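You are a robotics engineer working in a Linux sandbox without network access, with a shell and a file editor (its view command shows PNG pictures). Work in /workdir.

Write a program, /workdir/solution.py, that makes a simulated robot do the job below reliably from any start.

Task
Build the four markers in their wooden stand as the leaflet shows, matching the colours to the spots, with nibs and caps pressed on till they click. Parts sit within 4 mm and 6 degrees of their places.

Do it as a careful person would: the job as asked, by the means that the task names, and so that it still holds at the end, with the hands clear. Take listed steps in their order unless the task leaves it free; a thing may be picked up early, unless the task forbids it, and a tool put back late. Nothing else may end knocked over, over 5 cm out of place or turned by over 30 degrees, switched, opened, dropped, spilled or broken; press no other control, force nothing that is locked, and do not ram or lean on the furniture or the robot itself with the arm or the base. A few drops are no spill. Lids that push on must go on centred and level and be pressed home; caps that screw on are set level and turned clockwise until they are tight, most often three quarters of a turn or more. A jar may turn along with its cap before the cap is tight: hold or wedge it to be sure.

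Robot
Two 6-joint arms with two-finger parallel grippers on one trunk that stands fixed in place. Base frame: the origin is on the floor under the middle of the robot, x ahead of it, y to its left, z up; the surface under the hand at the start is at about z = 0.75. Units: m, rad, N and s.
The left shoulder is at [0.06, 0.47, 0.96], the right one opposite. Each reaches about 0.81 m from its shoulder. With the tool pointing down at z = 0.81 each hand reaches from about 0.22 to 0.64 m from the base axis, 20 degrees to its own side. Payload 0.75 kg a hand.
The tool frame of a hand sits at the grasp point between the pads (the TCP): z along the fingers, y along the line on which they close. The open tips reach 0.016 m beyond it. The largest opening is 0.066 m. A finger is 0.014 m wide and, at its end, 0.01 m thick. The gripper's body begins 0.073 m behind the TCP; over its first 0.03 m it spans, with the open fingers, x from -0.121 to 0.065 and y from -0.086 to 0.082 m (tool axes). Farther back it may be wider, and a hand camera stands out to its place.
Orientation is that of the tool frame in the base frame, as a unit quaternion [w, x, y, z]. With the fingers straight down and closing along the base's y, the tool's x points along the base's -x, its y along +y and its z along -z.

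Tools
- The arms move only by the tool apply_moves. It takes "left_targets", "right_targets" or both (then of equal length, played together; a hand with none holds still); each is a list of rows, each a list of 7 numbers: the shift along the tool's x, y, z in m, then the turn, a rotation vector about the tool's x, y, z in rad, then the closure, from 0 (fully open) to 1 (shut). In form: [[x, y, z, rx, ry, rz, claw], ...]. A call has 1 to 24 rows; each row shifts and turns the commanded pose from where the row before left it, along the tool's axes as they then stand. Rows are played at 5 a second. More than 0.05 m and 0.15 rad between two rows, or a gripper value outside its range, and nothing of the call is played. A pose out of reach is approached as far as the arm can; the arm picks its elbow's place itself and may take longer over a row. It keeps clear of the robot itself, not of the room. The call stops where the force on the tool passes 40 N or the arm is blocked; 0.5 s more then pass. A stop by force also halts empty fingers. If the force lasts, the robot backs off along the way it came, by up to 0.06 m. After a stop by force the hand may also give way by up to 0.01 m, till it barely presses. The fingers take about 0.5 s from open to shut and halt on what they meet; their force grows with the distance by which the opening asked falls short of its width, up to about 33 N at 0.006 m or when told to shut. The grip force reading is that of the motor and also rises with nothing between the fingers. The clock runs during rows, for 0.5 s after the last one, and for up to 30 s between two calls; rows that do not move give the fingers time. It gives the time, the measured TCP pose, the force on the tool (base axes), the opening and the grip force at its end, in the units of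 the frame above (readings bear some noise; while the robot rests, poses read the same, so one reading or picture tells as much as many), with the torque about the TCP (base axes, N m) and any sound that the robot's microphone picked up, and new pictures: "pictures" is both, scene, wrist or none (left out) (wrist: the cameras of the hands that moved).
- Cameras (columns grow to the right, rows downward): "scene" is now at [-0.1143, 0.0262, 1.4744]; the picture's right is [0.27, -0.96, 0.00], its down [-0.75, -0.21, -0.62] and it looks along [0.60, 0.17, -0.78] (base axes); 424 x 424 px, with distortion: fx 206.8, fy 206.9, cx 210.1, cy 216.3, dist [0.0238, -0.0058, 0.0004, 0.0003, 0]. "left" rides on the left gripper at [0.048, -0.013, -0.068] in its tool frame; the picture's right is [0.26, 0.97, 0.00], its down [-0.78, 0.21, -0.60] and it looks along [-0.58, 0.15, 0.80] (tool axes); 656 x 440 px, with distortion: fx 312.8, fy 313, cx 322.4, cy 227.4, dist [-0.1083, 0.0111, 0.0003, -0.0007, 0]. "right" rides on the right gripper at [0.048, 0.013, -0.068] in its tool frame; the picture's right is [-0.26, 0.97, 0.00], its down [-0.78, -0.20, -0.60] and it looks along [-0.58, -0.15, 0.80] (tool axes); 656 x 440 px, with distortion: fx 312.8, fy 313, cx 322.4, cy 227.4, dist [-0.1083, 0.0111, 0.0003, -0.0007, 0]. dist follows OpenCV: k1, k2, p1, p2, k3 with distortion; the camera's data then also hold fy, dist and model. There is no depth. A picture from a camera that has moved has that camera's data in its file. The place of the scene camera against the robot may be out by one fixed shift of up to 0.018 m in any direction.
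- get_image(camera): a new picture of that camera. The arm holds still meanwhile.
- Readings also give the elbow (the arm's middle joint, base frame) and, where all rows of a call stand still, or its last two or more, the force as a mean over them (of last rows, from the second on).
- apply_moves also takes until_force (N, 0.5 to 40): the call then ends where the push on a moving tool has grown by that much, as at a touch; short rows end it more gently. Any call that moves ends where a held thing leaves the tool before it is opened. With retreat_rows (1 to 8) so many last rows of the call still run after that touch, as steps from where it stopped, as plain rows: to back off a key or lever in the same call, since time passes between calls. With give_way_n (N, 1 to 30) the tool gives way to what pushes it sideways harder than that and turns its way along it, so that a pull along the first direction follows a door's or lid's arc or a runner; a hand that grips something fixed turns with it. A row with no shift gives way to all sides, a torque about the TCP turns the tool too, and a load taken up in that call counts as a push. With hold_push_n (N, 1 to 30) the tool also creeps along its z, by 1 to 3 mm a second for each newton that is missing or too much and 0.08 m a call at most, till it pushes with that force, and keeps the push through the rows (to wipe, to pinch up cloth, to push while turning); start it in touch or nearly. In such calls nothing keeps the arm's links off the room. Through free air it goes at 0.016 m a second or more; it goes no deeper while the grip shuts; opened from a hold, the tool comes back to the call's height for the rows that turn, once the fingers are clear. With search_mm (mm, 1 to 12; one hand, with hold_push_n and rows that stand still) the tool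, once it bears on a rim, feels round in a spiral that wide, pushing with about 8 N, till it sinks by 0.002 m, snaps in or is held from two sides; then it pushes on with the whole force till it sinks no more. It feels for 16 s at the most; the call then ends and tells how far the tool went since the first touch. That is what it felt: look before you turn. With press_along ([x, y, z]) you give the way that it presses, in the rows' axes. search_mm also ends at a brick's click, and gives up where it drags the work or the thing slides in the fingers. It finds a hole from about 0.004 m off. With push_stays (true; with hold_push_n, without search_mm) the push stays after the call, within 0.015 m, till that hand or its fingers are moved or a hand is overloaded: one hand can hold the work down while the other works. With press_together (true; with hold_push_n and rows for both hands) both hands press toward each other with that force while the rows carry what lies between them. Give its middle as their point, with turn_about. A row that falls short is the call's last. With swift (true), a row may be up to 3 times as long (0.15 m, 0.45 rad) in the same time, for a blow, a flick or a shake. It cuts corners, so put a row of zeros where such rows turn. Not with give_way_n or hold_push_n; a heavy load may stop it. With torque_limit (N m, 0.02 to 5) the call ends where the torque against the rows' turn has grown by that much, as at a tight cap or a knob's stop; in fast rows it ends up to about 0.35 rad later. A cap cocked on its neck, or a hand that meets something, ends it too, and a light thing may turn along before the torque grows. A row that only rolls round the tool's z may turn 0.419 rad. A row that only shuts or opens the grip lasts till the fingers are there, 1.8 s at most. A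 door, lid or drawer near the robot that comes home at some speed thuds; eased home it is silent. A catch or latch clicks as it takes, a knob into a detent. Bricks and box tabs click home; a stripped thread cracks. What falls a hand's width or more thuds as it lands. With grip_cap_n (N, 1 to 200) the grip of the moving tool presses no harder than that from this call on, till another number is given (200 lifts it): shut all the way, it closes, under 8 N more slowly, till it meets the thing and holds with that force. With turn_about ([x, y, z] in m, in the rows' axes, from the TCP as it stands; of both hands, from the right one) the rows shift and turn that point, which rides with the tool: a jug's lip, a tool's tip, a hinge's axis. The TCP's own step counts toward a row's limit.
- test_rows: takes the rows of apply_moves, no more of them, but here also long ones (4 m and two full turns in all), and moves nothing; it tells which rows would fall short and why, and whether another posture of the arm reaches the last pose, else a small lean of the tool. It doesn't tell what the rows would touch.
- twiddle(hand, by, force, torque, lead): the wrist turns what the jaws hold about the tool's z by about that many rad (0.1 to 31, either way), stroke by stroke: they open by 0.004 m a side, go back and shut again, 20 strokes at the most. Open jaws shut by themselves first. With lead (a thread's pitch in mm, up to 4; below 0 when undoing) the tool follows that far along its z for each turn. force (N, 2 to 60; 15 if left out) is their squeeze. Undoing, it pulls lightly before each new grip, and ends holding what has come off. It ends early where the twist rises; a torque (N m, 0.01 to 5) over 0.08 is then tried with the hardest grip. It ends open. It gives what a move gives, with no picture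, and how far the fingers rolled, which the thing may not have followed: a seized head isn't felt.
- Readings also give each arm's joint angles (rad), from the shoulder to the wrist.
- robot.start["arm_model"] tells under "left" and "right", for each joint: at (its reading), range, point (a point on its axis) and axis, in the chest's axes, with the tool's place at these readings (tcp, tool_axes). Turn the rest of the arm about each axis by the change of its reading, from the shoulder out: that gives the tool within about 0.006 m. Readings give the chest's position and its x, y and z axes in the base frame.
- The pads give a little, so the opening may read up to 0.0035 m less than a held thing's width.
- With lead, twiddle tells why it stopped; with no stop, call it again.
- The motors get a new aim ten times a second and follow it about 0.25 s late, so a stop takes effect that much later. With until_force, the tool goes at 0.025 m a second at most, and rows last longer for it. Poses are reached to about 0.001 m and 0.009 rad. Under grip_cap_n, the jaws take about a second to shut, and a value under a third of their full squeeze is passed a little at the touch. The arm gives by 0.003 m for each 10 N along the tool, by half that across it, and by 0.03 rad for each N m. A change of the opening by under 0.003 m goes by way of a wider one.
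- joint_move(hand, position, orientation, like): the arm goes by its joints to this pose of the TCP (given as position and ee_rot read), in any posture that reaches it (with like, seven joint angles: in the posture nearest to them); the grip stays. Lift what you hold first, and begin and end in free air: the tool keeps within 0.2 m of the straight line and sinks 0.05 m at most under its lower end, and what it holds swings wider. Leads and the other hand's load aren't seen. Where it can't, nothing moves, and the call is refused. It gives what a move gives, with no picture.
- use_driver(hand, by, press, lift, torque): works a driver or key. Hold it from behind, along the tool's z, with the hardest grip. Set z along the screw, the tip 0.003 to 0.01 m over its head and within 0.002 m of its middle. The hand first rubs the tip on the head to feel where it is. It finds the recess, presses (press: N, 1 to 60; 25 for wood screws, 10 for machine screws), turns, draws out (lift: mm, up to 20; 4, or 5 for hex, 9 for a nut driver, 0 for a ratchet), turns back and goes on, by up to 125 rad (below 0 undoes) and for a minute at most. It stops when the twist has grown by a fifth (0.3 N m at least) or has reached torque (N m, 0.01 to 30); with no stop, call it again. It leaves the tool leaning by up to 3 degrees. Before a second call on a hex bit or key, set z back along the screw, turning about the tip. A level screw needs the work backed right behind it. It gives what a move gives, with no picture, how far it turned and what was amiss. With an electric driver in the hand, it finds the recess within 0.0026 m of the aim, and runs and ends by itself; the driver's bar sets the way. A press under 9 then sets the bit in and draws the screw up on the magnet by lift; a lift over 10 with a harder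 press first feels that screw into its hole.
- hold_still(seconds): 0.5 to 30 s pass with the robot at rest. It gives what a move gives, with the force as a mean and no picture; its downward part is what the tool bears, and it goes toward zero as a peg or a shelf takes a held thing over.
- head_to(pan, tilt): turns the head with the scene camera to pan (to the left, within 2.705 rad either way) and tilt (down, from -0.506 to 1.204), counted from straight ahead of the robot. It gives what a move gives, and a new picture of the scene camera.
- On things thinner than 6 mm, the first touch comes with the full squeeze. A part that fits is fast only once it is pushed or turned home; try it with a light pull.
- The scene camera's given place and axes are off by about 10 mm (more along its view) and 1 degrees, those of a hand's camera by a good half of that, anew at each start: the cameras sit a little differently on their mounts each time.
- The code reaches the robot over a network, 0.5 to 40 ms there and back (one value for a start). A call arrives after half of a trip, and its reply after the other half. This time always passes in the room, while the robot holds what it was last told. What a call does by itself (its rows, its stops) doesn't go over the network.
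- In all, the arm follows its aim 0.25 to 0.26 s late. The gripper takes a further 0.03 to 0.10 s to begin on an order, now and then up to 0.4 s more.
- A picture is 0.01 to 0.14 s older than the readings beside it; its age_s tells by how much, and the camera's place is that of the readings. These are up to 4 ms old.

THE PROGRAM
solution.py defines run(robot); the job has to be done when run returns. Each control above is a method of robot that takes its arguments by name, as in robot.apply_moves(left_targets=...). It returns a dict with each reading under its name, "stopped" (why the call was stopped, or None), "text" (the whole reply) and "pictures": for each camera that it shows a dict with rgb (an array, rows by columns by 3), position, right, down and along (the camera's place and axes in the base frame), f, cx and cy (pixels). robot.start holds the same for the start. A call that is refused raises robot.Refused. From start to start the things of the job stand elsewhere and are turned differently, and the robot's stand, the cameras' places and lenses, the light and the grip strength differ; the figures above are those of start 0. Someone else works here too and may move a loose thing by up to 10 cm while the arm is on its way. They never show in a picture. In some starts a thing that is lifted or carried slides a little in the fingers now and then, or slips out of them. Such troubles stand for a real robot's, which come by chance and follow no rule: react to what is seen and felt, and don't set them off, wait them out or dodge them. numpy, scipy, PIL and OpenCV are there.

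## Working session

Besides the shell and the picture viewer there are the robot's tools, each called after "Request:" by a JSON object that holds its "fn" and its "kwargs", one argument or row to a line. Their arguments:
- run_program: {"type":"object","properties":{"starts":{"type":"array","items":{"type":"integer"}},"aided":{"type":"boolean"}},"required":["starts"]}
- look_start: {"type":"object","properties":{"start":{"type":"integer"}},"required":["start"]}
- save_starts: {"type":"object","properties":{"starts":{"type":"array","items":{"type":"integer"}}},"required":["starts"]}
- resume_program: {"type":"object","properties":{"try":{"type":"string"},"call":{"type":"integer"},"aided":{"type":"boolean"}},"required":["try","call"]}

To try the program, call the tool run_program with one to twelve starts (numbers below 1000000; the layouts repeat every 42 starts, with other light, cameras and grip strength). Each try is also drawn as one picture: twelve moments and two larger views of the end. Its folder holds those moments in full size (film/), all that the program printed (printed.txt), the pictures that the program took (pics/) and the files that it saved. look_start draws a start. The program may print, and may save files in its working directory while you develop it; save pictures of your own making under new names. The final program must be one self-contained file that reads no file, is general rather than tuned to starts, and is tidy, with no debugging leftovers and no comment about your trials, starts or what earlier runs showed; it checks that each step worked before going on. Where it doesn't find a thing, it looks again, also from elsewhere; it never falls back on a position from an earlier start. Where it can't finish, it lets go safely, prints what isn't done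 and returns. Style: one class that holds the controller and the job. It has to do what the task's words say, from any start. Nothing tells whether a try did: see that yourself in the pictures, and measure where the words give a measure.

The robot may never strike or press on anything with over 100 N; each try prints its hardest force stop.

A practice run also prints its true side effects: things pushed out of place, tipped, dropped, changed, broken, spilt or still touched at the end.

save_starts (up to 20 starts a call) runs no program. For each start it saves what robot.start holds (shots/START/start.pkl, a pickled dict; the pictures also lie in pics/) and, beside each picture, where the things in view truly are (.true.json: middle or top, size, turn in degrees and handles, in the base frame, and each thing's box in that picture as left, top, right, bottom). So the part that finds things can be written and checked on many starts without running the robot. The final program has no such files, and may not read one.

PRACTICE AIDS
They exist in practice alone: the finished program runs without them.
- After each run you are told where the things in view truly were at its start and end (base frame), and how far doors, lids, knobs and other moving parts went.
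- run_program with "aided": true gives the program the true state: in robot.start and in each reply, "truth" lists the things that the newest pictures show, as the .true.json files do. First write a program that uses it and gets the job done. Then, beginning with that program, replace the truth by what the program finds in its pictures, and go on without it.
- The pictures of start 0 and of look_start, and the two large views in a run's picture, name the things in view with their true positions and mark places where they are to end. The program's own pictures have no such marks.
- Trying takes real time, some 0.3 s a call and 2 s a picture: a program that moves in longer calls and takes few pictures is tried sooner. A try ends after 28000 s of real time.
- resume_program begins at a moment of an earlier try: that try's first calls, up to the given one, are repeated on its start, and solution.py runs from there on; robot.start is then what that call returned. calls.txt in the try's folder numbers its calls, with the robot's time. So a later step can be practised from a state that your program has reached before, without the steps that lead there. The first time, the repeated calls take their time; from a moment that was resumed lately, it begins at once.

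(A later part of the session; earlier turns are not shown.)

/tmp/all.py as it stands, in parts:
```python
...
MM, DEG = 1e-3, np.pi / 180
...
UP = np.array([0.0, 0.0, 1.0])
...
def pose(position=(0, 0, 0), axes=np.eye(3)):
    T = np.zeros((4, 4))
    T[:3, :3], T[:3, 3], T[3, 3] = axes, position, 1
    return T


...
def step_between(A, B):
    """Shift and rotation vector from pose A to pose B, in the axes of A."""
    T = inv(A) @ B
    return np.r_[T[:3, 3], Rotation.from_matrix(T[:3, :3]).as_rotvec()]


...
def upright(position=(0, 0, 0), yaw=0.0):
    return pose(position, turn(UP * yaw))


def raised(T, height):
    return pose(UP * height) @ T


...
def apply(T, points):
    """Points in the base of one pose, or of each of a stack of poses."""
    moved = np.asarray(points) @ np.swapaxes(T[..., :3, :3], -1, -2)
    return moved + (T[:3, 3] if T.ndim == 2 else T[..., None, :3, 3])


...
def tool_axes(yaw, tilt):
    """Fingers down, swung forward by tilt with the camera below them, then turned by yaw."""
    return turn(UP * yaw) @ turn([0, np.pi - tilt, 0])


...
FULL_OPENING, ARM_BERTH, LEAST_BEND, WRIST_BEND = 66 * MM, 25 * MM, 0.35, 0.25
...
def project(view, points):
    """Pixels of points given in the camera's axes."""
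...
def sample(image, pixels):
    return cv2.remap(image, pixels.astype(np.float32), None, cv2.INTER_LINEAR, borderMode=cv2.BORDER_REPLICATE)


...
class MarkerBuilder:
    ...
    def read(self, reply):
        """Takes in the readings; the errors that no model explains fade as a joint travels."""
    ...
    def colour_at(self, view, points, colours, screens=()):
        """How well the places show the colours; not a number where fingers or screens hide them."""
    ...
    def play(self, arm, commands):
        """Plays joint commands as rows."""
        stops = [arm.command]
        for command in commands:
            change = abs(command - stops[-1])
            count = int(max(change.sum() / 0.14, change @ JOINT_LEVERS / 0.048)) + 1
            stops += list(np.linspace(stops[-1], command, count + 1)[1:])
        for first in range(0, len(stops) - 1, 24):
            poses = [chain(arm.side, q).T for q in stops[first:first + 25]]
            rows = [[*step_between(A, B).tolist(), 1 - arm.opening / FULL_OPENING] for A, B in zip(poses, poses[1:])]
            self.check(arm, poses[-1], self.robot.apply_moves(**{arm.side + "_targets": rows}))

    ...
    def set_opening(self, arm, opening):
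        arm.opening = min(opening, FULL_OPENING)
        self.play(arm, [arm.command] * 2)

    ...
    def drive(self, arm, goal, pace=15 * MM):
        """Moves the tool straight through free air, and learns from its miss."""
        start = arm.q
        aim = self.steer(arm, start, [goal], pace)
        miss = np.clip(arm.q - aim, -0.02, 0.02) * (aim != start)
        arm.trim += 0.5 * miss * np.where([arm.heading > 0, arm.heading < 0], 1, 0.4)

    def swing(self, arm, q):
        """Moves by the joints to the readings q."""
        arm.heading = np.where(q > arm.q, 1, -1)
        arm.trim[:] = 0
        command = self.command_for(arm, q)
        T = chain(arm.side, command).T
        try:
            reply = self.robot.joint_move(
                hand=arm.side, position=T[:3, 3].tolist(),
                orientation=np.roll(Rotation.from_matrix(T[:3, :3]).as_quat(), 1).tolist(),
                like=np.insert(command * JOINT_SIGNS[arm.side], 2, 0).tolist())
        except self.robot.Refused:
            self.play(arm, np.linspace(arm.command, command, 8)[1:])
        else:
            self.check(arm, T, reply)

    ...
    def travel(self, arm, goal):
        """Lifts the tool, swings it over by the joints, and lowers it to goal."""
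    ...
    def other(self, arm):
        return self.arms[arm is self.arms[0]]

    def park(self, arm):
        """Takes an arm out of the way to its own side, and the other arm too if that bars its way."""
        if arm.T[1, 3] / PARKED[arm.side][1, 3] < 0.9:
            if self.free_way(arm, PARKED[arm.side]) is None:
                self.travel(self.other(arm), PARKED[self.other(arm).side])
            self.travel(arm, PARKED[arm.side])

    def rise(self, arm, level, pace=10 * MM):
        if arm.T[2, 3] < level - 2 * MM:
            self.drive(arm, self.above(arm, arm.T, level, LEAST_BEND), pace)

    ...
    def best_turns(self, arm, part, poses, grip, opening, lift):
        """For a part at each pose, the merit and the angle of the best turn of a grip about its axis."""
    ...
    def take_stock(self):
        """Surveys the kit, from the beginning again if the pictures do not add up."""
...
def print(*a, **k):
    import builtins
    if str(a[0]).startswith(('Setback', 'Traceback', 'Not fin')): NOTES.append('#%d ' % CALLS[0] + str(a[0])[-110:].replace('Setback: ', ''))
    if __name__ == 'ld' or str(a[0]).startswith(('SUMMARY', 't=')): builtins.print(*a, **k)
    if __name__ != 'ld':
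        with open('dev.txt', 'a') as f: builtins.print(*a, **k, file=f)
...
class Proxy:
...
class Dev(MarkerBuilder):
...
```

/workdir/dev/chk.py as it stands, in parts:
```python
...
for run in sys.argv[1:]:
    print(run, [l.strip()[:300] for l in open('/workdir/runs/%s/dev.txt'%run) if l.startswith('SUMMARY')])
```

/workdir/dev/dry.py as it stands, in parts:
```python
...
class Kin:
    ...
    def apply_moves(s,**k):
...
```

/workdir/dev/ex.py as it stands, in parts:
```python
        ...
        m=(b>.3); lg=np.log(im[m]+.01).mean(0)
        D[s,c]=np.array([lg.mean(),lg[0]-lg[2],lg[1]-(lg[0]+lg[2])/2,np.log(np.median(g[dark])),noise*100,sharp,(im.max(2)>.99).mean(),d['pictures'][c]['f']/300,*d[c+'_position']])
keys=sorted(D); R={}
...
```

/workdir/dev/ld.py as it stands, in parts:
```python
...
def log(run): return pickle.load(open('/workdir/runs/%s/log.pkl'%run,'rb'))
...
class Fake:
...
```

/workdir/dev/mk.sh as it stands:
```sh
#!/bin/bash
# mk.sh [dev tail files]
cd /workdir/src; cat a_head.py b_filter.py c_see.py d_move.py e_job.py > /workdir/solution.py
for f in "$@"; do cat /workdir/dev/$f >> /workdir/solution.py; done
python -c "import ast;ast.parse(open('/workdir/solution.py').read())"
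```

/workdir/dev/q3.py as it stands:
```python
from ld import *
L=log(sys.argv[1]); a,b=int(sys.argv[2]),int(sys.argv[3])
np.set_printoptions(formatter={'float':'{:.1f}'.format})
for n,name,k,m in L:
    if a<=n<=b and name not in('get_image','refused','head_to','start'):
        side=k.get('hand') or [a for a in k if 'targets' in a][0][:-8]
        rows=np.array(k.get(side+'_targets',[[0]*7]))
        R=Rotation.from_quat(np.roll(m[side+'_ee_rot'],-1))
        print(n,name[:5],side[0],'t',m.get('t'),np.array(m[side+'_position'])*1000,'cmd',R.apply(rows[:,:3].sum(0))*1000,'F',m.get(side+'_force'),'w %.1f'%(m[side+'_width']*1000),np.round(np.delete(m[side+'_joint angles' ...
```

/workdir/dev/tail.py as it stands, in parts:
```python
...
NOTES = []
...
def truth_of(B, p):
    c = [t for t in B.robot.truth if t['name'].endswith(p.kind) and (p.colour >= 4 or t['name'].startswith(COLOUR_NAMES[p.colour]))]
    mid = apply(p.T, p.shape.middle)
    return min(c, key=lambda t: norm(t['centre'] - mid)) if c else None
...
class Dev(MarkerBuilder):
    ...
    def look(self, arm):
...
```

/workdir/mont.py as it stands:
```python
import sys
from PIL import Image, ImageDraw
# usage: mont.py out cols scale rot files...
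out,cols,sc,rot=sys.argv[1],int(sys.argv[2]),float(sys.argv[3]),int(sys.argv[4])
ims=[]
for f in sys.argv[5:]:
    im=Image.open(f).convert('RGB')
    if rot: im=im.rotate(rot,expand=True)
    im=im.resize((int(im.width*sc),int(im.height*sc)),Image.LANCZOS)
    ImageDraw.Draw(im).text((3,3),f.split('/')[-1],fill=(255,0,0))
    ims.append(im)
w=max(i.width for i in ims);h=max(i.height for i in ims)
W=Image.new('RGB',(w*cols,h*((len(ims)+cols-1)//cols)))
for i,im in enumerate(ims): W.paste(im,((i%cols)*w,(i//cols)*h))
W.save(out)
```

View /tmp/m.jpg

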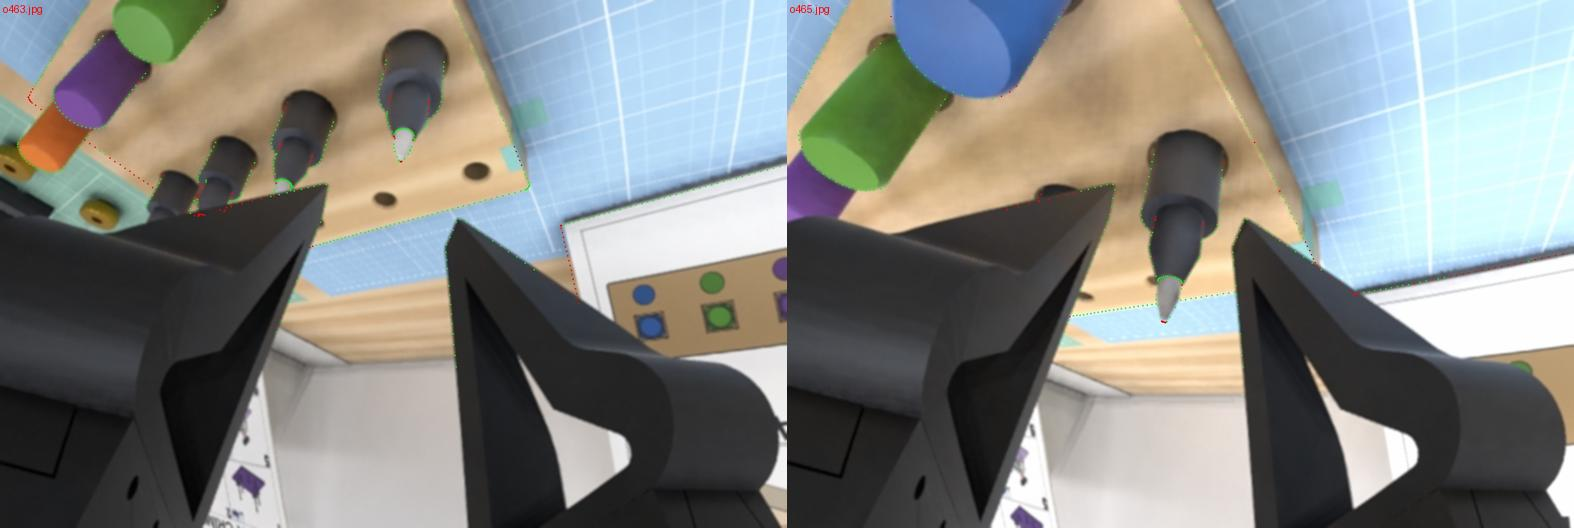

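```bash
cd /workdir/dev; cat > cl.py <<'E'
from ld import *
import re
rows=[]
for d in sorted(glob.glob('/workdir/runs/*/log.pkl')):
    run=d.split('/')[-2]
    if int(run[:3])<int(sys.argv[1]): continue
    try: L=[e for e in log(run) if e[1] in('apply_moves','joint_move')]
    except Exception: continue
    moves=[(int(a),b) for a,b in re.findall(r'MOVE #(\d+) (\w+)',open('/workdir/runs/%s/dev.txt'%run).read())]
    for i,(e0,e) in enumerate(zip(L,L[1:])):
        if e[1]!='apply_moves': continue
        side=[a for a in e[2] if 'targets' in a][0][:-8]; r=np.array(e[2][side+'_targets'])
        if r[0,6]>.999 and e0[3][side+'_width']>.012 and not r[:,:3].round(5).any() and e0[3][side+'_width']-e[3][side+'_width']>.003:
            kind=[b for a,b in moves if a<=e[0]][-1][-4:]
            R=Rotation.from_quat(np.roll(e[3][side+'_ee_rot'],-1))
            dp=R.inv().apply(np.subtract(e[3][side+'_position'],e0[3][side+'_position']))*1000
            rows.append((kind[-3:],run,e[0],dp,e[3][side+'_width']*1000,R.inv().apply(np.subtract(e[3][side+'_force'],e0[3][side+'_force']))))
for kind in('arr','art','nib','cap'):
    r=[x for x in rows if x[0]==kind]; D=np.array([x[3] for x in r]); W=np.array([x[4] for x in r])
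    print(kind,len(r),'|dy| pct',np.percentile(abs(D[:,1]),[50,90,99,100]),'|d|',np.percentile(norm(D,axis=1),[50,90,99,100]),'w',np.percentile(W,[0,1,50,100]))
    for x in sorted(r,key=lambda x:-norm(x[3]))[:5]: print('    ',*x[1:])
E
python cl.py 30; sed -n 464,470p ../runs/052_start5031/calls.txt
```

```text
arr 146 |dy| pct [0.2 1.4 2.8 3.8] |d| [0.5 2.1 3.2 4.0] w [0.0 8.4 18.9 19.4]
     036_start427 176 [-0.6 3.8 1.3] 18.9 [-1.0 -0.2 -5.6]
     032_start300 82 [-0.5 3.1 1.3] 19.0 [-0.6 1.3 0.2]
     039_start482 163 [1.7 2.5 0.4] 19.2 [-11.5 -4.2 -5.8]
     036_start425 53 [1.0 -2.5 1.1] 19.099999999999998 [-2.2 -1.5 -0.6]
     052_start5063 132 [0.3 -0.7 2.8] 19.099999999999998 [-2.3 0.5 -3.5]
art 124 |dy| pct [0.2 1.2 1.7 1.9] |d| [0.4 1.7 3.0 3.4] w [0.0 2.0 8.9 9.5]
     039_start480 292 [-2.5 -1.7 1.6] 8.8 [-0.5 0.6 -0.3]
     036_start421 330 [-3.0 0.3 1.0] 9.0 [0.5 0.4 -1.1]
     052_start5050 216 [2.1 1.3 0.7] 9.1 [4.3 1.5 -1.0]
     038_start481 290 [-2.0 1.3 0.3] 8.8 [2.1 0.5 -0.3]
     040_start487 251 [-1.6 1.4 1.1] 8.9 [-18.2 -1.6 7.6]
nib 131 |dy| pct [0.2 1.1 2.5 3.1] |d| [0.6 2.2 3.7 4.2] w [0.0 0.1 19.0 19.7]
     038_start480 561 [3.7 -0.8 1.7] 19.5 [-3.3 2.8 1.2]
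     052_start5031 468 [-2.0 -3.1 -0.8] 0.0 [-8.0 -3.3 3.5]
     034_start310 424 [-1.7 1.7 -2.4] 0.2 [-0.0 0.4 -0.5]
     035_start261 490 [2.0 0.1 2.7] 11.5 [2.0 0.4 2.0]
     036_start421 442 [-2.8 -1.1 -0.9] 18.599999999999998 [3.0 9.0 -0.4]
cap 121 |dy| pct [0.2 0.9 2.0 3.0] |d| [0.5 1.7 2.9 3.3] w [0.0 0.0 18.8 19.5]
     035_start261 772 [-1.3 -3.0 -0.1] 18.0 [-1.6 -0.6 0.8]
     035_start261 561 [1.7 -2.0 -1.3] 0.1 [1.6 -1.6 -0.5]
     035_start261 586 [-1.9 -0.8 1.5] 18.599999999999998 [-5.5 2.5 0.9]
     040_start490 627 [2.0 0.7 -1.1] 18.700000000000003 [-3.7 -3.7 3.2]
     040_start484 582 [-1.7 -1.0 0.3] 19.099999999999998 [-5.9 6.7 6.8]
464 719.1 s apply_moves
465 719.1 s get_image
466 721.4 s apply_moves
467 722.5 s apply_moves
468 723.6 s apply_moves
469 724.8 s apply_moves
470 728.1 s apply_moves
```

```bash
cd /workdir/dev; cat >> cl.py <<'E'
print('misses'); 
for x in rows:
    if x[4]<(8 if x[0]=='art' else 17.8): print('   ',*x)
E
python cl.py 20 | sed -n '/misses/,$p'; cat > ../solution.py <<'E'
import numpy as np
def show(tag,m):
    print(tag,m['t'],m['left_position'],m['left_force'],m['left_width'],m['left_grasp_force'],m.get('heard'),[(t['centre'],t['tilt']) for t in m.get('truth',[]) if 'nib' in t['name']][:1])
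def run(robot):
    row=lambda w:[[0,0,0,0,0,0,1-w/66]]
    show('a',robot.apply_moves(left_targets=row(26)*2))
    show('b',robot.apply_moves(left_targets=row(0)*2,pictures='wrist'))
E
```

```text
misses
    arr 032_start300 60 [-0.0 -0.3 -0.6] 0.0 [-8.1 -0.4 -6.2]
    arr 032_start300 88 [-1.3 -0.9 1.7] 0.0 [-21.0 -10.7 -18.0]
    art 034_start310 222 [-0.8 0.5 -1.0] 0.1 [-0.6 0.3 -0.4]
    art 034_start310 247 [0.2 0.1 0.2] 0.0 [-3.6 1.3 1.6]
    nib 034_start310 424 [-1.7 1.7 -2.4] 0.2 [-0.0 0.4 -0.5]
    nib 034_start310 465 [-0.1 0.1 -0.3] 0.1 [5.7 -0.6 -1.3]
    nib 035_start261 469 [2.6 1.2 -0.7] 0.1 [3.9 -1.3 -1.0]
    nib 035_start261 490 [2.0 0.1 2.7] 11.5 [2.0 0.4 2.0]
    cap 035_start261 561 [1.7 -2.0 -1.3] 0.1 [1.6 -1.6 -0.5]
    cap 035_start261 592 [-0.0 0.0 -0.3] 0.0 [0.9 -0.8 0.8]
    cap 035_start261 623 [0.0 0.0 -0.3] 0.4 [-0.0 -10.0 3.7]
    cap 035_start261 649 [0.1 0.1 -0.3] 0.0 [4.3 -0.5 -1.3]
    cap 035_start261 683 [1.1 -0.2 0.8] 0.0 [25.7 14.1 -26.3]
    nib 052_start5031 468 [-2.0 -3.1 -0.8] 0.0 [-8.0 -3.3 3.5]
```

Request:
{"fn": "resume_program", "kwargs": {
  "try": "052_start5031",
  "call": 466,
  "aided": true
}}

```text
start 5031: the program ran to its end; ended at 721 s after 2 calls; force stops 1, the hardest at 41 N; side effects: refill orange nib is still touched; picture: runs/053_start5031/film.png
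truly, at the start (base frame, m): marker stand middle [0.287, 0.097, 0.768], turned -110.0 degrees; orange marker barrel middle [0.358, 0.332, 0.775], turned -84.0 degrees; orange ink cartridge middle [0.42, -0.105, 0.802], turned -90.0 degrees; purple marker barrel middle [0.362, 0.425, 0.775], turned -90.0 degrees; purple ink cartridge middle [0.42, -0.205, 0.802], turned -90.0 degrees; green marker barrel middle [0.355, 0.283, 0.775], turned -92.0 degrees; green ink cartridge middle [0.42, -0.055, 0.802], turned -90.0 degrees; blue marker barrel middle [0.362, 0.375, 0.775], turned -90.0 degrees; blue ink cartridge middle [0.42, -0.155, 0.802], turned -90.0 degrees; marker nib middle [0.36, -0.055, 0.797], turned -90.0 degrees; orange round cap middle [0.3, -0.205, 0.789], turned -90.0 degrees; marker nib middle [0.36, -0.105, 0.797], turned -90.0 degrees; purple round cap middle [0.3, -0.155, 0.789], turned -90.0 degrees; marker nib middle [0.36, -0.155, 0.797], turned -90.0 degrees; green round cap middle [0.3, -0.105, 0.789], turned -90.0 degrees; marker nib middle [0.36, -0.205, 0.797], turned -90.0 degrees
truly, at the end (base frame, m): marker stand middle [0.288, 0.096, 0.768], turned -110.0 degrees; orange marker barrel middle [0.323, 0.17, 0.802], turned 160.0 degrees; orange ink cartridge middle [0.423, 0.111, 0.755], turned 137.0 degrees; purple marker barrel middle [0.304, 0.119, 0.802], turned 70.0 degrees; green marker barrel middle [0.286, 0.068, 0.802], turned 160.0 degrees; blue marker barrel middle [0.267, 0.017, 0.802], turned 160.0 degrees; marker nib middle [0.357, -0.056, 0.798], turned -86.0 degrees; orange round cap middle [0.3, -0.205, 0.789], turned -90.0 degrees; marker nib middle [0.36, -0.105, 0.797], turned -90.0 degrees; purple round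 cap middle [0.3, -0.155, 0.789], turned -90.0 degrees; marker nib middle [0.36, -0.155, 0.797], turned -90.0 degrees; green round cap middle [0.3, -0.105, 0.789], turned -90.0 degrees; marker nib middle [0.36, -0.205, 0.797], turned -90.0 degrees; blue round cap middle [0.3, -0.055, 0.789], turned -90.0 degrees; thumb nut middle [0.355, -0.33, 0.757], turned -90.0 degrees; thumb nut middle [0.29, -0.33, 0.757], turned -90.0 degrees
a 720.0 [0.3556, -0.066, 0.7958] [-2.6, 5.7, 1.5] 0.026 0.2 None [([0.36, -0.056, 0.797], 0)]
b 721.2 [0.3582, -0.0664, 0.7969] [-0.9, 1.5, 4.4] 0.0186 32.8 None [([0.357, -0.056, 0.798], 6)]
```

```bash
cd /workdir/dev; cat > x9.py <<'E'
RESUME=None
def main(B):
    B.verbose=0; B.saving=False
    B.take_stock(); rng=np.random.default_rng(1); res=[]
    def tr(p):
        t=truth_of(B,p); return np.array(t['centre']),t['tilt']
    for k,part in enumerate([p for p in B.parts if p.kind=='nib']):
        arm=B.arms[k>=2]
        grip=pose(23*MM*UP,tool_axes(0,25*DEG))@pose([-2*MM,0,-2*MM])
        m,spin=B.best_turns(arm,part,part.T[None],grip,36*MM,25*MM); grip=upright(yaw=spin[0])@grip
        B.park(B.other(arm)); B.travel(arm,raised(part.T@grip,70*MM)); arm.opening=36*MM
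        B.drive(arm,raised(part.T@grip,55*MM)); B.look(arm); p0,_=tr(part)
        for trial in range(30):
            B.drive(arm,raised(part.T@grip,12*MM))
            if trial%5==0: B.look(arm)
            if trial%3==0: off=np.array([rng.uniform(-3,3),rng.choice([-1,1])*rng.uniform(2,4),rng.uniform(-3,1)])*MM
            B.drive(arm,part.T@grip@pose(off),6*MM)
            rel=step_between(part.T@grip,arm.T)[:3]*1000; T0=arm.T.copy(); style='ABC'[trial%3]; stop=None
            row=lambda w:{arm.side+'_targets':[[0,0,0,0,0,0,1-w/66]]*2}
            def go(w,**k):
                r=B.robot.apply_moves(**row(w),**k); B.read(r); return r
            if style=='A': go(26); r=go(0)
            if style=='B': go(0,grip_cap_n=4); w1=arm.width; r=go(0,grip_cap_n=200)
            if style=='C': go(0,grip_cap_n=7.5); w1=arm.width; r=go(0,grip_cap_n=200)
            p,tilt=tr(part); d=step_between(T0,arm.T)[:3]*1000
            print('TRIAL',k,style,'rel',rel,'moved',d,'w %.1f'%(arm.width*1000),'' if style=='A' else 'w1 %.1f'%(w1*1000),'grip',r[arm.side+'_grasp_force'],'nib',(p-p0)*1000,tilt,r['stopped'] or '')
            res.append((style,arm.width,tilt,r['stopped']))
            if r['stopped']: arm.command=arm.q
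            B.set_opening(arm,36*MM); p,tilt=tr(part)
            if norm(p-p0)>2.5*MM or tilt>5: print('TRIAL lost',(p-p0)*1000,tilt); break
        B.rise(arm,0.88); B.set_opening(arm,FULL_OPENING)
    for s in 'ABC':
        r=[x for x in res if x[0]==s]; NOTES.append((s,len(r),sum(x[1]<.0175 for x in r),np.mean([x[2] for x in r]).round(1).item(),max(x[2] for x in r),sum(bool(x[3]) for x in r)))
E
./mk.sh tail.py x9.py
```

```text
(no output)
```

Request:
{"fn": "run_program", "kwargs": {
  "starts": [5031,475],
  "aided": true
}}

```text
start 5031: the program ran to its end; ended at 64 s after 46 calls; force stops 0; side effects: none; picture: runs/054_start5031/film.png
truly, at the start (base frame, m): marker stand middle [0.287, 0.097, 0.768], turned -110.0 degrees; orange marker barrel middle [0.358, 0.332, 0.775], turned -84.0 degrees; orange ink cartridge middle [0.42, -0.105, 0.802], turned -90.0 degrees; purple marker barrel middle [0.362, 0.425, 0.775], turned -90.0 degrees; purple ink cartridge middle [0.42, -0.205, 0.802], turned -90.0 degrees; green marker barrel middle [0.355, 0.283, 0.775], turned -92.0 degrees; green ink cartridge middle [0.42, -0.055, 0.802], turned -90.0 degrees; blue marker barrel middle [0.362, 0.375, 0.775], turned -90.0 degrees; blue ink cartridge middle [0.42, -0.155, 0.802], turned -90.0 degrees; marker nib middle [0.36, -0.055, 0.797], turned -90.0 degrees; orange round cap middle [0.3, -0.205, 0.789], turned -90.0 degrees; marker nib middle [0.36, -0.105, 0.797], turned -90.0 degrees; purple round cap middle [0.3, -0.155, 0.789], turned -90.0 degrees; marker nib middle [0.36, -0.155, 0.797], turned -90.0 degrees; green round cap middle [0.3, -0.105, 0.789], turned -90.0 degrees; marker nib middle [0.36, -0.205, 0.797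], turned -90.0 degrees
truly, at the end (base frame, m): marker stand middle [0.287, 0.097, 0.768], turned -110.0 degrees; orange marker barrel middle [0.358, 0.332, 0.775], turned -84.0 degrees; orange ink cartridge middle [0.42, -0.105, 0.802], turned -90.0 degrees; purple marker barrel middle [0.362, 0.425, 0.775], turned -90.0 degrees; purple ink cartridge middle [0.42, -0.205, 0.802], turned -90.0 degrees; green marker barrel middle [0.355, 0.283, 0.775], turned -92.0 degrees; green ink cartridge middle [0.42, -0.055, 0.802], turned -90.0 degrees; blue marker barrel middle [0.362, 0.375, 0.775], turned -90.0 degrees; blue ink cartridge middle [0.42, -0.155, 0.802], turned -90.0 degrees; marker nib middle [0.36, -0.055, 0.797], turned -90.0 degrees; orange round cap middle [0.3, -0.205, 0.789], turned -90.0 degrees; marker nib middle [0.36, -0.105, 0.797], turned -90.0 degrees; purple round cap middle [0.3, -0.155, 0.789], turned -90.0 degrees; marker nib middle [0.36, -0.155, 0.797], turned -90.0 degrees; green round cap middle [0.3, -0.105, 0.789], turned -90.0 degrees; marker nib middle [0.36, -0.205, 0.797], turned -90.0 degrees
SUMMARY ['#46 vel\n    raise Setback(f"the {arm.side} arm has no free way")\n<run_path>.the left arm has no free way\n']
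t=64 calls=46 cpu=20

start 475: the program ran to its end; ended at 64 s after 43 calls; force stops 0; side effects: none; picture: runs/054_start475/film.png
truly, at the start (base frame, m): marker stand middle [0.446, 0.103, 0.768], turned -27.0 degrees; orange marker barrel middle [0.413, 0.324, 0.775], turned -86.0 degrees; orange ink cartridge middle [0.47, -0.105, 0.802], turned -90.0 degrees; purple marker barrel middle [0.413, 0.414, 0.775], turned -91.0 degrees; purple ink cartridge middle [0.47, -0.205, 0.802], turned -90.0 degrees; green marker barrel middle [0.417, 0.266, 0.775], turned -87.0 degrees; green ink cartridge middle [0.47, -0.055, 0.802], turned -90.0 degrees; blue marker barrel middle [0.412, 0.375, 0.775], turned -90.0 degrees; blue ink cartridge middle [0.47, -0.155, 0.802], turned -90.0 degrees; marker nib middle [0.41, -0.055, 0.797], turned -90.0 degrees; orange round cap middle [0.35, -0.205, 0.789], turned -90.0 degrees; marker nib middle [0.41, -0.105, 0.797], turned -90.0 degrees; purple round cap middle [0.35, -0.155, 0.789], turned -90.0 degrees; marker nib middle [0.41, -0.155, 0.797], turned -90.0 degrees; green round cap middle [0.35, -0.105, 0.789], turned -90.0 degrees; marker nib middle [0.41, -0.205, 0.797], turned -90.0 degrees
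truly, at the end (base frame, m): marker stand middle [0.446, 0.103, 0.768], turned -27.0 degrees; orange marker barrel middle [0.413, 0.324, 0.775], turned -86.0 degrees; orange ink cartridge middle [0.47, -0.105, 0.802], turned -90.0 degrees; purple marker barrel middle [0.413, 0.414, 0.775], turned -91.0 degrees; purple ink cartridge middle [0.47, -0.205, 0.802], turned -90.0 degrees; green marker barrel middle [0.417, 0.266, 0.775], turned -87.0 degrees; green ink cartridge middle [0.47, -0.055, 0.802], turned -90.0 degrees; blue marker barrel middle [0.412, 0.375, 0.775], turned -90.0 degrees; blue ink cartridge middle [0.47, -0.155, 0.802], turned -90.0 degrees; marker nib middle [0.41, -0.055, 0.797], turned -90.0 degrees; orange round cap middle [0.35, -0.205, 0.789], turned -90.0 degrees; marker nib middle [0.41, -0.105, 0.797], turned -90.0 degrees; purple round cap middle [0.35, -0.155, 0.789], turned -90.0 degrees; marker nib middle [0.41, -0.155, 0.797], turned -90.0 degrees; green round cap middle [0.35, -0.105, 0.789], turned -90.0 degrees; marker nib middle [0.41, -0.205, 0.797], turned -90.0 degrees
SUMMARY ['#43 vel\n    raise Setback(f"the {arm.side} arm has no free way")\n<run_path>.the left arm has no free way\n']
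t=64 calls=43 cpu=22
```

```bash
cd /workdir/dev; sed -i 's/B.arms\[k>=2\]/B.arms[k<3]/' x9.py; ./mk.sh tail.py x9.py
```

```text
(no output)
```

Request:
{"fn": "run_program", "kwargs": {
  "starts": [5031],
  "aided": true
}}

```text
start 5031: the program ran to its end; ended at 992 s after 703 calls; force stops 0; side effects: none; picture: runs/055_start5031/film.png
truly, at the start (base frame, m): marker stand middle [0.287, 0.097, 0.768], turned -110.0 degrees; orange marker barrel middle [0.358, 0.332, 0.775], turned -84.0 degrees; orange ink cartridge middle [0.42, -0.105, 0.802], turned -90.0 degrees; purple marker barrel middle [0.362, 0.425, 0.775], turned -90.0 degrees; purple ink cartridge middle [0.42, -0.205, 0.802], turned -90.0 degrees; green marker barrel middle [0.355, 0.283, 0.775], turned -92.0 degrees; green ink cartridge middle [0.42, -0.055, 0.802], turned -90.0 degrees; blue marker barrel middle [0.362, 0.375, 0.775], turned -90.0 degrees; blue ink cartridge middle [0.42, -0.155, 0.802], turned -90.0 degrees; marker nib middle [0.36, -0.055, 0.797], turned -90.0 degrees; orange round cap middle [0.3, -0.205, 0.789], turned -90.0 degrees; marker nib middle [0.36, -0.105, 0.797], turned -90.0 degrees; purple round cap middle [0.3, -0.155, 0.789], turned -90.0 degrees; marker nib middle [0.36, -0.155, 0.797], turned -90.0 degrees; green round cap middle [0.3, -0.105, 0.789], turned -90.0 degrees; marker nib middle [0.36, -0.205, 0.797], turned -90.0 degrees
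truly, at the end (base frame, m): marker stand middle [0.287, 0.097, 0.768], turned -110.0 degrees; orange marker barrel middle [0.358, 0.332, 0.775], turned -84.0 degrees; orange ink cartridge middle [0.42, -0.105, 0.802], turned -90.0 degrees; purple marker barrel middle [0.362, 0.425, 0.775], turned -90.0 degrees; purple ink cartridge middle [0.42, -0.205, 0.802], turned -90.0 degrees; green marker barrel middle [0.355, 0.283, 0.775], turned -92.0 degrees; green ink cartridge middle [0.42, -0.055, 0.802], turned -90.0 degrees; blue marker barrel middle [0.362, 0.375, 0.775], turned -90.0 degrees; blue ink cartridge middle [0.42, -0.155, 0.802], turned -90.0 degrees; marker nib middle [0.361, -0.055, 0.797], turned -90.0 degrees; orange round cap middle [0.3, -0.205, 0.789], turned -90.0 degrees; marker nib middle [0.359, -0.105, 0.797], turned -89.0 degrees; purple round cap middle [0.3, -0.155, 0.789], turned -90.0 degrees; marker nib middle [0.361, -0.155, 0.797], turned -90.0 degrees; green round cap middle [0.3, -0.105, 0.789], turned -90.0 degrees; marker nib middle [0.361, -0.205, 0.797], turned -90.0 degrees
SUMMARY [('A', 40, 0, 1.9, 5, 0), ('B', 40, 0, 1.9, 5, 0), ('C', 40, 0, 2.0, 6, 0)]
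t=992 calls=703 cpu=45
```

```bash
cd /workdir; grep TRIAL runs/055_start5031/dev.txt | cut -c7-130 | head -64
```

```text
0 A rel [0.6 1.5 1.5] moved [-0.1 -0.7 0.8] w 19.0  grip 33.0 nib [1.0 0.0 0.0] 0 
0 B rel [-0.7 3.3 1.4] moved [1.8 -2.0 -0.4] w 19.1 w1 19.8 grip 32.9 nib [2.0 0.0 0.0] 1 
0 C rel [-0.4 2.6 0.9] moved [0.6 -1.8 2.1] w 18.6 w1 19.5 grip 29.1 nib [1.0 0.0 0.0] 0 
0 A rel [-0.8 3.5 0.3] moved [1.8 -2.6 0.7] w 18.9  grip 32.5 nib [2.0 0.0 0.0] 1 
0 B rel [-1.3 1.8 1.2] moved [-0.3 -0.5 1.4] w 19.1 w1 19.4 grip 31.8 nib [2.0 0.0 0.0] 1 
0 C rel [-0.5 1.5 -0.4] moved [-0.5 -0.3 2.2] w 19.0 w1 19.3 grip 32.7 nib [1.0 -1.0 0.0] 1 
0 A rel [0.0 1.9 -1.2] moved [1.0 -1.0 0.7] w 18.8  grip 32.6 nib [2.0 0.0 0.0] 1 
0 B rel [-2.3 2.6 0.6] moved [2.4 -1.1 0.1] w 18.7 w1 19.4 grip 32.8 nib [2.0 0.0 0.0] 1 
0 C rel [-0.3 2.1 0.4] moved [-0.3 -1.4 1.6] w 18.8 w1 19.7 grip 32.6 nib [2.0 0.0 0.0] 0 
0 A rel [0.6 1.8 0.1] moved [1.6 -0.9 -0.2] w 18.8  grip 32.7 nib [2.0 0.0 0.0] 1 
0 B rel [1.0 3.7 -0.3] moved [1.9 -2.3 -0.4] w 18.8 w1 19.5 grip 32.5 nib [2.0 0.0 0.0] 2 
0 C rel [-0.8 1.4 1.4] moved [0.9 -0.8 0.9] w 18.5 w1 19.6 grip 32.6 nib [1.0 0.0 0.0] 0 
0 A rel [0.4 -2.3 -3.0] moved [0.1 -0.6 1.7] w 18.9  grip 33.3 nib [-2.0 1.0 0.0] 2 
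0 B rel [-1.3 -1.1 -0.1] moved [0.1 -0.3 1.4] w 18.8 w1 19.7 grip 32.0 nib [-1.0 0.0 0.0] 0 
0 C rel [-1.7 -3.1 -2.1] moved [0.0 -0.4 2.2] w 19.0 w1 19.7 grip 32.8 nib [-3.0 0.0 1.0] 4 
0 A rel [-0.9 -2.5 0.6] moved [0.0 -0.0 1.6] w 18.8  grip 32.8 nib [-3.0 0.0 0.0] 3 
0 B rel [-1.4 -1.9 0.4] moved [0.3 -0.0 2.3] w 18.6 w1 19.7 grip 31.7 nib [-2.0 0.0 0.0] 2 
0 C rel [-1.5 -1.5 0.1] moved [-0.8 -0.2 2.0] w 18.9 w1 19.5 grip 32.7 nib [-2.0 0.0 0.0] 1 
0 A rel [-1.9 -4.3 1.6] moved [-0.0 1.2 0.9] w 18.7  grip 33.0 nib [-3.0 0.0 0.0] 4 
0 B rel [-0.8 -4.4 0.7] moved [-0.2 0.9 3.2] w 19.1 w1 20.0 grip 30.3 nib [-3.0 0.0 1.0] 3 
0 C rel [-1.7 -4.2 1.1] moved [-0.2 1.4 1.5] w 18.9 w1 19.4 grip 33.4 nib [-3.0 0.0 1.0] 4 
0 A rel [1.5 -2.9 -3.5] moved [-0.1 0.2 1.6] w 19.2  grip 33.3 nib [-2.0 0.0 0.0] 2 
0 B rel [0.3 -3.5 -2.0] moved [-0.4 0.7 1.9] w 18.7 w1 19.5 grip 31.1 nib [-3.0 0.0 0.0] 2 
0 C rel [0.9 -2.9 -1.7] moved [1.3 1.1 -0.0] w 18.7 w1 20.0 grip 32.8 nib [-2.0 0.0 0.0] 1 
0 A rel [-1.6 -2.3 -1.5] moved [1.0 -0.4 1.5] w 18.7  grip 32.9 nib [-3.0 1.0 0.0] 3 
0 B rel [-2.2 -3.3 -2.5] moved [-0.1 0.2 1.7] w 18.8 w1 19.6 grip 31.1 nib [-3.0 0.0 1.0] 4 
0 C rel [-2.3 -1.9 -2.7] moved [0.1 -0.9 1.7] w 18.8 w1 19.4 grip 33.0 nib [-3.0 0.0 0.0] 3 
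0 A rel [0.7 4.4 -1.6] moved [1.6 -3.3 -0.9] w 19.0  grip 33.4 nib [2.0 0.0 0.0] 1 
0 B rel [1.7 5.5 -2.4] moved [1.7 -4.0 1.0] w 19.0 w1 20.1 grip 32.9 nib [2.0 0.0 0.0] 2 
0 C rel [1.7 4.6 -1.1] moved [1.2 -2.9 0.6] w 18.8 w1 19.5 grip 32.6 nib [2.0 0.0 0.0] 2 
1 A rel [0.9 -3.4 -1.3] moved [-0.3 1.4 3.0] w 18.6  grip 33.2 nib [-2.0 0.0 0.0] 1 
1 B rel [5.8 -3.8 -1.1] moved [-1.4 1.9 0.2] w 18.9 w1 19.6 grip 31.8 nib [-2.0 -1.0 0.0] 2 
1 C rel [-1.0 -4.9 2.5] moved [0.5 2.4 1.2] w 18.7 w1 19.3 grip 32.8 nib [-3.0 0.0 1.0] 3 
1 A rel [-4.7 -2.3 0.5] moved [0.4 -0.9 1.8] w 18.7  grip 33.3 nib [-3.0 0.0 1.0] 4 
1 B rel [-2.8 -3.8 -0.4] moved [-0.7 0.6 3.8] w 18.5 w1 19.5 grip 32.2 nib [-3.0 0.0 1.0] 4 
1 C rel [-3.1 -3.2 0.6] moved [0.3 0.4 0.9] w 18.8 w1 19.3 grip 32.5 nib [-3.0 0.0 1.0] 4 
1 A rel [0.4 3.7 -0.1] moved [1.5 -2.1 -0.9] w 18.9  grip 32.7 nib [2.0 0.0 0.0] 2 
1 B rel [0.8 3.6 -1.0] moved [2.6 -2.2 -0.6] w 18.9 w1 19.8 grip 32.7 nib [2.0 0.0 0.0] 2 
1 C rel [0.9 2.7 -0.7] moved [1.2 -0.9 -1.1] w 19.1 w1 19.3 grip 33.2 nib [2.0 0.0 0.0] 2 
1 A rel [-0.6 -2.9 -3.3] moved [0.7 0.3 1.0] w 18.7  grip 33.1 nib [-2.0 1.0 0.0] 2 
1 B rel [-0.4 -3.5 -3.3] moved [-0.7 0.8 2.3] w 19.1 w1 20.0 grip 30.8 nib [-3.0 0.0 1.0] 4 
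1 C rel [-0.3 -3.1 -3.2] moved [0.6 0.6 3.8] w 19.0 w1 19.5 grip 33.2 nib [-2.0 0.0 0.0] 2 
1 A rel [2.8 -2.3 -0.9] moved [0.9 0.6 -0.1] w 19.1  grip 32.8 nib [-2.0 0.0 0.0] 1 
1 B rel [2.2 -3.7 -2.0] moved [1.2 1.9 0.3] w 19.0 w1 19.5 grip 31.8 nib [-2.0 0.0 0.0] 1 
1 C rel [1.0 -5.7 1.1] moved [-0.5 2.6 0.3] w 18.8 w1 19.9 grip 31.2 nib [-2.0 0.0 0.0] 2 
1 A rel [0.9 3.2 -2.7] moved [1.1 -1.1 -0.3] w 18.9  grip 33.0 nib [2.0 0.0 1.0] 2 
1 B rel [1.6 2.4 -1.9] moved [1.8 -0.8 -0.4] w 18.8 w1 19.4 grip 33.4 nib [2.0 -1.0 0.0] 2 
1 C rel [1.8 2.2 -3.2] moved [2.0 -1.2 0.5] w 18.9 w1 19.6 grip 33.3 nib [2.0 0.0 0.0] 1 
1 A rel [2.6 3.8 -1.8] moved [2.7 -2.4 0.6] w 18.7  grip 33.4 nib [2.0 0.0 2.0] 2 
1 B rel [1.9 3.2 -0.6] moved [1.9 -1.7 -0.2] w 18.8 w1 19.4 grip 32.5 nib [2.0 0.0 0.0] 1 
1 C rel [2.8 2.9 -1.2] moved [1.0 -0.6 -0.4] w 19.0 w1 19.4 grip 33.1 nib [2.0 0.0 0.0] 2 
1 A rel [-1.3 2.5 -0.7] moved [1.1 -0.3 0.3] w 19.1  grip 32.5 nib [2.0 0.0 0.0] 2 
1 B rel [-0.5 1.8 -3.5] moved [0.1 -0.4 2.0] w 18.6 w1 19.7 grip 31.7 nib [1.0 0.0 0.0] 0 
1 C rel [-0.6 2.5 -2.4] moved [0.3 -0.5 2.3] w 18.9 w1 19.3 grip 33.2 nib [2.0 0.0 0.0] 1 
1 A rel [0.4 -2.1 -2.1] moved [0.8 1.0 0.0] w 18.8  grip 32.6 nib [-1.0 1.0 0.0] 2 
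1 B rel [3.0 -2.8 -2.3] moved [-0.3 0.8 2.9] w 18.6 w1 19.7 grip 31.4 nib [-1.0 1.0 0.0] 0 
1 C rel [1.5 -2.3 -0.8] moved [1.4 0.4 -0.7] w 19.0 w1 19.8 grip 33.0 nib [-1.0 1.0 0.0] 2 
1 A rel [0.8 3.2 1.7] moved [1.0 -1.6 -0.2] w 19.0  grip 33.2 nib [2.0 0.0 0.0] 2 
1 B rel [0.2 3.2 0.7] moved [0.9 -1.2 0.1] w 18.8 w1 19.6 grip 33.5 nib [2.0 0.0 0.0] 1 
1 C rel [-0.4 3.7 2.0] moved [1.3 -1.7 0.9] w 18.7 w1 19.5 grip 33.0 nib [2.0 0.0 0.0] 1 
2 A rel [-1.9 -3.2 -1.3] moved [-1.7 0.2 -0.1] w 18.8  grip 33.0 nib [3.0 0.0 1.0] 4 
2 B rel [-1.2 -2.8 -0.7] moved [-2.1 0.3 -0.1] w 19.1 w1 19.7 grip 31.8 nib [3.0 0.0 1.0] 5 
2 C rel [-2.7 -3.9 -1.0] moved [-1.4 1.0 0.8] w 18.4 w1 19.7 grip 32.7 nib [4.0 0.0 1.0] 5 
2 A rel [1.7 -3.1 -1.2] moved [-0.7 1.6 0.4] w 19.1  grip 32.8 nib [2.0 0.0 0.0] 2 
```

```bash
cd /workdir; ls runs/053_start5031 runs/053_start5031/film; tail -3 runs/053_start5031/calls.txt; diff <(cut -d' ' -f1,4 runs/053_start5031/calls.txt) <(cut -d' ' -f1,4 runs/052_start5031/calls.txt | head -468) | head -5; paste runs/053_start5031/calls.txt runs/052_start5031/calls.txt | awk 'NR<468{d=$2-$6; if (d-p>0.25||p-d>0.25) print $0,d; p=d}' | head -20; cd dev; python q3.py 036_start421 326 334; sed -n '143,161p' ../runs/052_start5031/dev.txt | cut -c1-160
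```

```text
runs/053_start5031:
calls.txt
film
film.png
pics
printed.txt
solution.py

runs/053_start5031/film:
00_0s.png
01_23s.png
02_72s.png
03_99s.png
04_131s.png
05_165s.png
06_240s.png
07_300s.png
08_372s.png
09_463s.png
10_643s.png
11_721s.png
466 718.9 s apply_moves
467 720.0 s apply_moves
468 721.2 s apply_moves
119 179.2 s apply_moves	119 180.0 s apply_moves -0.8
198 305.3 s apply_moves	198 306.0 s apply_moves -0.7
283 443.9 s apply_moves	283 446.4 s apply_moves -2.5
285 447.6 s apply_moves	285 450.6 s apply_moves -3
343 531.2 s apply_moves	343 534.4 s apply_moves -3.2
446 677.8 s apply_moves	446 681.3 s apply_moves -3.5
451 685.7 s apply_moves	451 688.0 s apply_moves -2.3
327 apply l t 488.3 [369.7 -108.3 855.2] cmd [-4.9 4.0 -58.1] F [-6.6, 14.2, 0.7] w 26.1 [1.09, 0.94, 0.81, -0.05, 0.96, 0.08] 7  
329 apply l t 490.6 [368.6 -107.6 844.8] cmd [0.3 0.9 -12.6] F [0.6, -2.0, 3.5] w 26.1 [1.09, 0.95, 0.83, -0.06, 0.93, 0.06] 7  
330 apply l t 491.7 [370.4 -110.2 845.2] cmd [0.0 0.0 0.0] F [0.5, -1.0, 4.3] w 9.0 [1.09, 0.95, 0.83, -0.06, 0.92, 0.06] 2  
331 apply l t 494.4 [371.3 -112.1 882.8] cmd [4.7 -8.9 72.2] F [-1.0, 4.4, -7.7] w 9.0 [1.09, 0.93, 0.74, -0.06, 1.03, 0.06] 11  
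333 joint l t 496.3 [396.4 30.9 968.6] cmd [0.0 0.0 0.0] F [10.0, -15.2, 1.4] w 9.0 [0.93, 0.41, 1.37, -0.04, 0.92, 0.02] 1  
334 joint l t 497.8 [345.1 202.6 978.9] cmd [0.0 0.0 0.0] F [8.2, -8.3, 2.7] w 9.0 [0.77, -0.12, 2.05, -0.04, 0.77, 0.01] 1  
MOVE #410 orcart left tilt 35 h 87 drop 18 hole 0 merit 1.65 t=630
 #416 look l jump[-0.0 0.3 -1.2] RY S? n4 miss [] orcart e[2.7 3.7 -0.4] z5 t0 sh0.89 stan e[-0.9 2.2 -0.2] z0 t0
 #418 look l jump[0.4 0.0 0.7] RY S? n4 miss [] orcart e[2.7 3.7 -0.4] z5 t0 sh0.88 stan e[-0.8 2.2 -0.2] z0 t0
 #423 look l jump[0.0 0.3 -0.8] RY S? n4 miss [] orcart e[3.1 4.0 -0.8] z43 t0 sh0.77 stan e[-0.8 2.2 -0.2] z0 t0
 #431 look l jump[0.4 -0.7 -0.7] R? SY n6 miss [] orcart e[-2.1 2.8 -0.2] z140 t1 sh0.68 stan e[-0.9 2.4 -0.2] z0 t0
 #432 look r jump[0.3 0.0 0.0] R? SY n6 miss [] orcart e[-1.9 2.8 -0.3] z140 t1 sh0.86 stan e[-1.0 2.4 -0.2] z0 t0
 #434 look l jump[-0.0 -0.4 -0.1] R? SY n7 miss [] orcart e[-1.8 2.8 -1.8] z113 t0 sh0.68 stan e[-0.9 2.4 -0.2] z0 t0
 #435 look r jump[-0.2 -0.1 -0.5] R? SY n6 miss [] orcart e[-1.4 2.7 -0.6] z113 t0 sh0.84 stan e[-1.0 2.4 -0.2] z0 t0
 #437 look r jump[-0.0 0.2 0.1] R? SY n6 miss [] orcart e[-1.9 2.3 -0.1] z104 t1 sh0.87 stan e[-1.0 2.4 -0.2] z0 t0
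 #440 look r jump[-0.1 -0.3 -0.5] R? SY n6 miss [] orcart e[-1.2 2.3 -0.0] z101 t1 sh0.87 stan e[-1.0 2.4 -0.2] z0 t0
 #443 look r jump[-0.0 -0.0 -0.1] R? SY n6 miss [] orcart e[-1.6 2.4 -0.2] z99 t0 sh0.86 stan e[-1.0 2.4 -0.2] z0 t0
  LOWER #443 est miss [0.0 1.2]
 #444 steer miss[0.2 -0.3 0.8] rot[0.0 0.1 -0.1] F[1.5, -1.7, 4.8] [0.4 -0.2 72.8]
 #445 steer miss[-0.7 0.1 -0.6] rot[-0.0 -0.1 -0.1] F[0.8, -0.3, 4.3] [-0.8 0.2 59.4]
 #446 steer miss[-1.7 0.6 1.2] rot[-0.0 -0.2 -0.0] F[1.8, -1.4, 4.7] [-2.0 0.7 49.2]
 #447 steer miss[-1.2 0.0 -0.1] rot[0.1 0.2 0.1] F[3.5, -2.6, 4.1] [-0.9 -0.0 35.9]
 #448 steer miss[-1.4 0.5 0.1] rot[0.2 0.2 0.1] F[-1.6, 0.9, 3.8] [-1.1 0.5 24.1]
 #449 steer miss[-1.1 0.2 1.4] rot[0.1 0.3 0.1] F[1.5, -0.7, 4.4] [-0.7 0.0 19.4]
 #454 look r jump[-0.0 0.0 0.0] R? SY n6 miss [] orcart e[-1.8 2.8 -0.3] z16 t0 sh0.57 stan e[-0.5 2.1 -0.2] z0 t0
```

```bash
cd /workdir/dev; cat > /tmp/c1.py <<'E'
import sys; sys.path.insert(0,'/workdir/dev')
from ld import *
run=sys.argv[1]; F=Fake(run,0,int(sys.argv[2])); B=Dev(Proxy(F)); B.saving=False; B.verbose=0; B.overlay=lambda n:n in(7,10,16,47)
o=B.read_colours
def rc(view,places,needed=4):
    fits=np.array([B.colour_at(view,places,c) for c in range(4)])
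    px=project(view,apply(inv(view.camera.T),places)); 
    hsv=sample(cv2.cvtColor(view.image,cv2.COLOR_RGB2HSV),px.reshape(1,-1,2))[0]
    r=o(view,places,needed); print(B.robot.n,needed,r,(np.nan_to_num(fits,nan=-.1).T*10).astype(int).tolist(),(hsv*[1,100,100]).astype(int).tolist()); return r
B.read_colours=rc
try: B.take_stock()
except End: pass
E
python /tmp/c1.py 052_start5113 60; cd ..; python mont.py /tmp/m.jpg 2 0.55 0 /tmp/o007.jpg /tmp/o010.jpg /tmp/o016.jpg /tmp/o047.jpg
```

```text
7 4 None [[0, 0, 0, 0], [0, 9, 0, 0], [0, 0, 10, 0], [0, 0, 0, 10]] [[41, 37, 99], [295, 26, 93], [86, 49, 99], [211, 33, 99]]
10 4 None [[0, 0, 0, 0], [0, 10, 0, 0], [0, 0, 10, 0], [0, 0, 0, 2]] [[43, 44, 99], [292, 32, 96], [80, 46, 99], [204, 36, 99]]
13 4 None [[0, 0, 0, 0], [0, 10, 0, 0], [0, 0, 10, 0], [-1, -1, -1, -1]] [[50, 30, 99], [297, 25, 99], [75, 35, 99], [207, 28, 98]]
16 4 None [[0, 0, 0, 0], [0, 5, 0, 0], [0, 0, 10, 0], [0, 0, 0, 10]] [[38, 43, 99], [298, 23, 92], [83, 40, 99], [212, 44, 99]]
19 4 None [[0, 0, 0, 0], [0, 10, 0, 0], [0, 0, 10, 0], [0, 0, 0, 0]] [[46, 35, 99], [292, 34, 92], [78, 39, 99], [199, 22, 99]]
22 4 None [[2, 0, 0, 0], [0, 10, 0, 0], [0, 0, 10, 0], [0, 0, 0, 10]] [[36, 53, 99], [291, 35, 93], [84, 50, 99], [208, 43, 99]]
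25 4 None [[0, 0, 0, 0], [0, 10, 0, 0], [0, 0, 10, 0], [0, 0, 0, 4]] [[47, 42, 99], [293, 34, 99], [78, 46, 99], [202, 39, 99]]
28 4 None [[0, 0, 0, 0], [0, 10, 0, 0], [0, 0, 10, 0], [-1, -1, -1, -1]] [[41, 42, 99], [294, 28, 94], [83, 43, 99], [215, 45, 84]]
34 4 (0, 1, 2, 3) [[9, 0, 0, 0], [0, 10, 0, 0], [0, 0, 10, 0], [0, 0, 0, 10]] [[32, 65, 99], [291, 37, 85], [85, 49, 99], [211, 39, 99]]
34 3 None [[-1, -1, -1, -1], [-1, -1, -1, -1], [-1, -1, -1, -1], [0, 0, 10, 0]] [[40, 15, 23], [32, 18, 26], [27, 22, 28], [88, 65, 71]]
38 3 None [[0, 10, 0, 0], [-1, -1, -1, -1], [-1, -1, -1, -1], [0, 0, 10, 0]] [[293, 42, 63], [39, 19, 33], [30, 10, 23], [84, 64, 68]]
Setback: a part of the kit was not found
47 4 None [[0, 0, 0, 0], [0, 10, 0, 0], [0, 0, 10, 0], [0, 0, 0, 7]] [[45, 35, 99], [295, 26, 97], [81, 44, 99], [206, 30, 99]]
50 4 None [[0, 0, 0, 0], [0, 10, 0, 0], [0, 0, 10, 0], [0, 0, 0, 1]] [[46, 43, 99], [292, 33, 99], [78, 46, 99], [201, 35, 99]]
56 4 (0, 1, 2, 3) [[5, 0, 0, 0], [0, 4, 0, 0], [0, 0, 10, 0], [0, 0, 0, 10]] [[34, 47, 99], [297, 24, 85], [85, 42, 95], [213, 50, 96]]
56 3 (1, 3, 0, 2) [[-1, -1, -1, -1], [0, 0, 0, 10], [10, 0, 0, 0], [0, 0, 10, 0]] [[28, 14, 28], [214, 57, 67], [24, 80, 99], [87, 66, 70]]
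```

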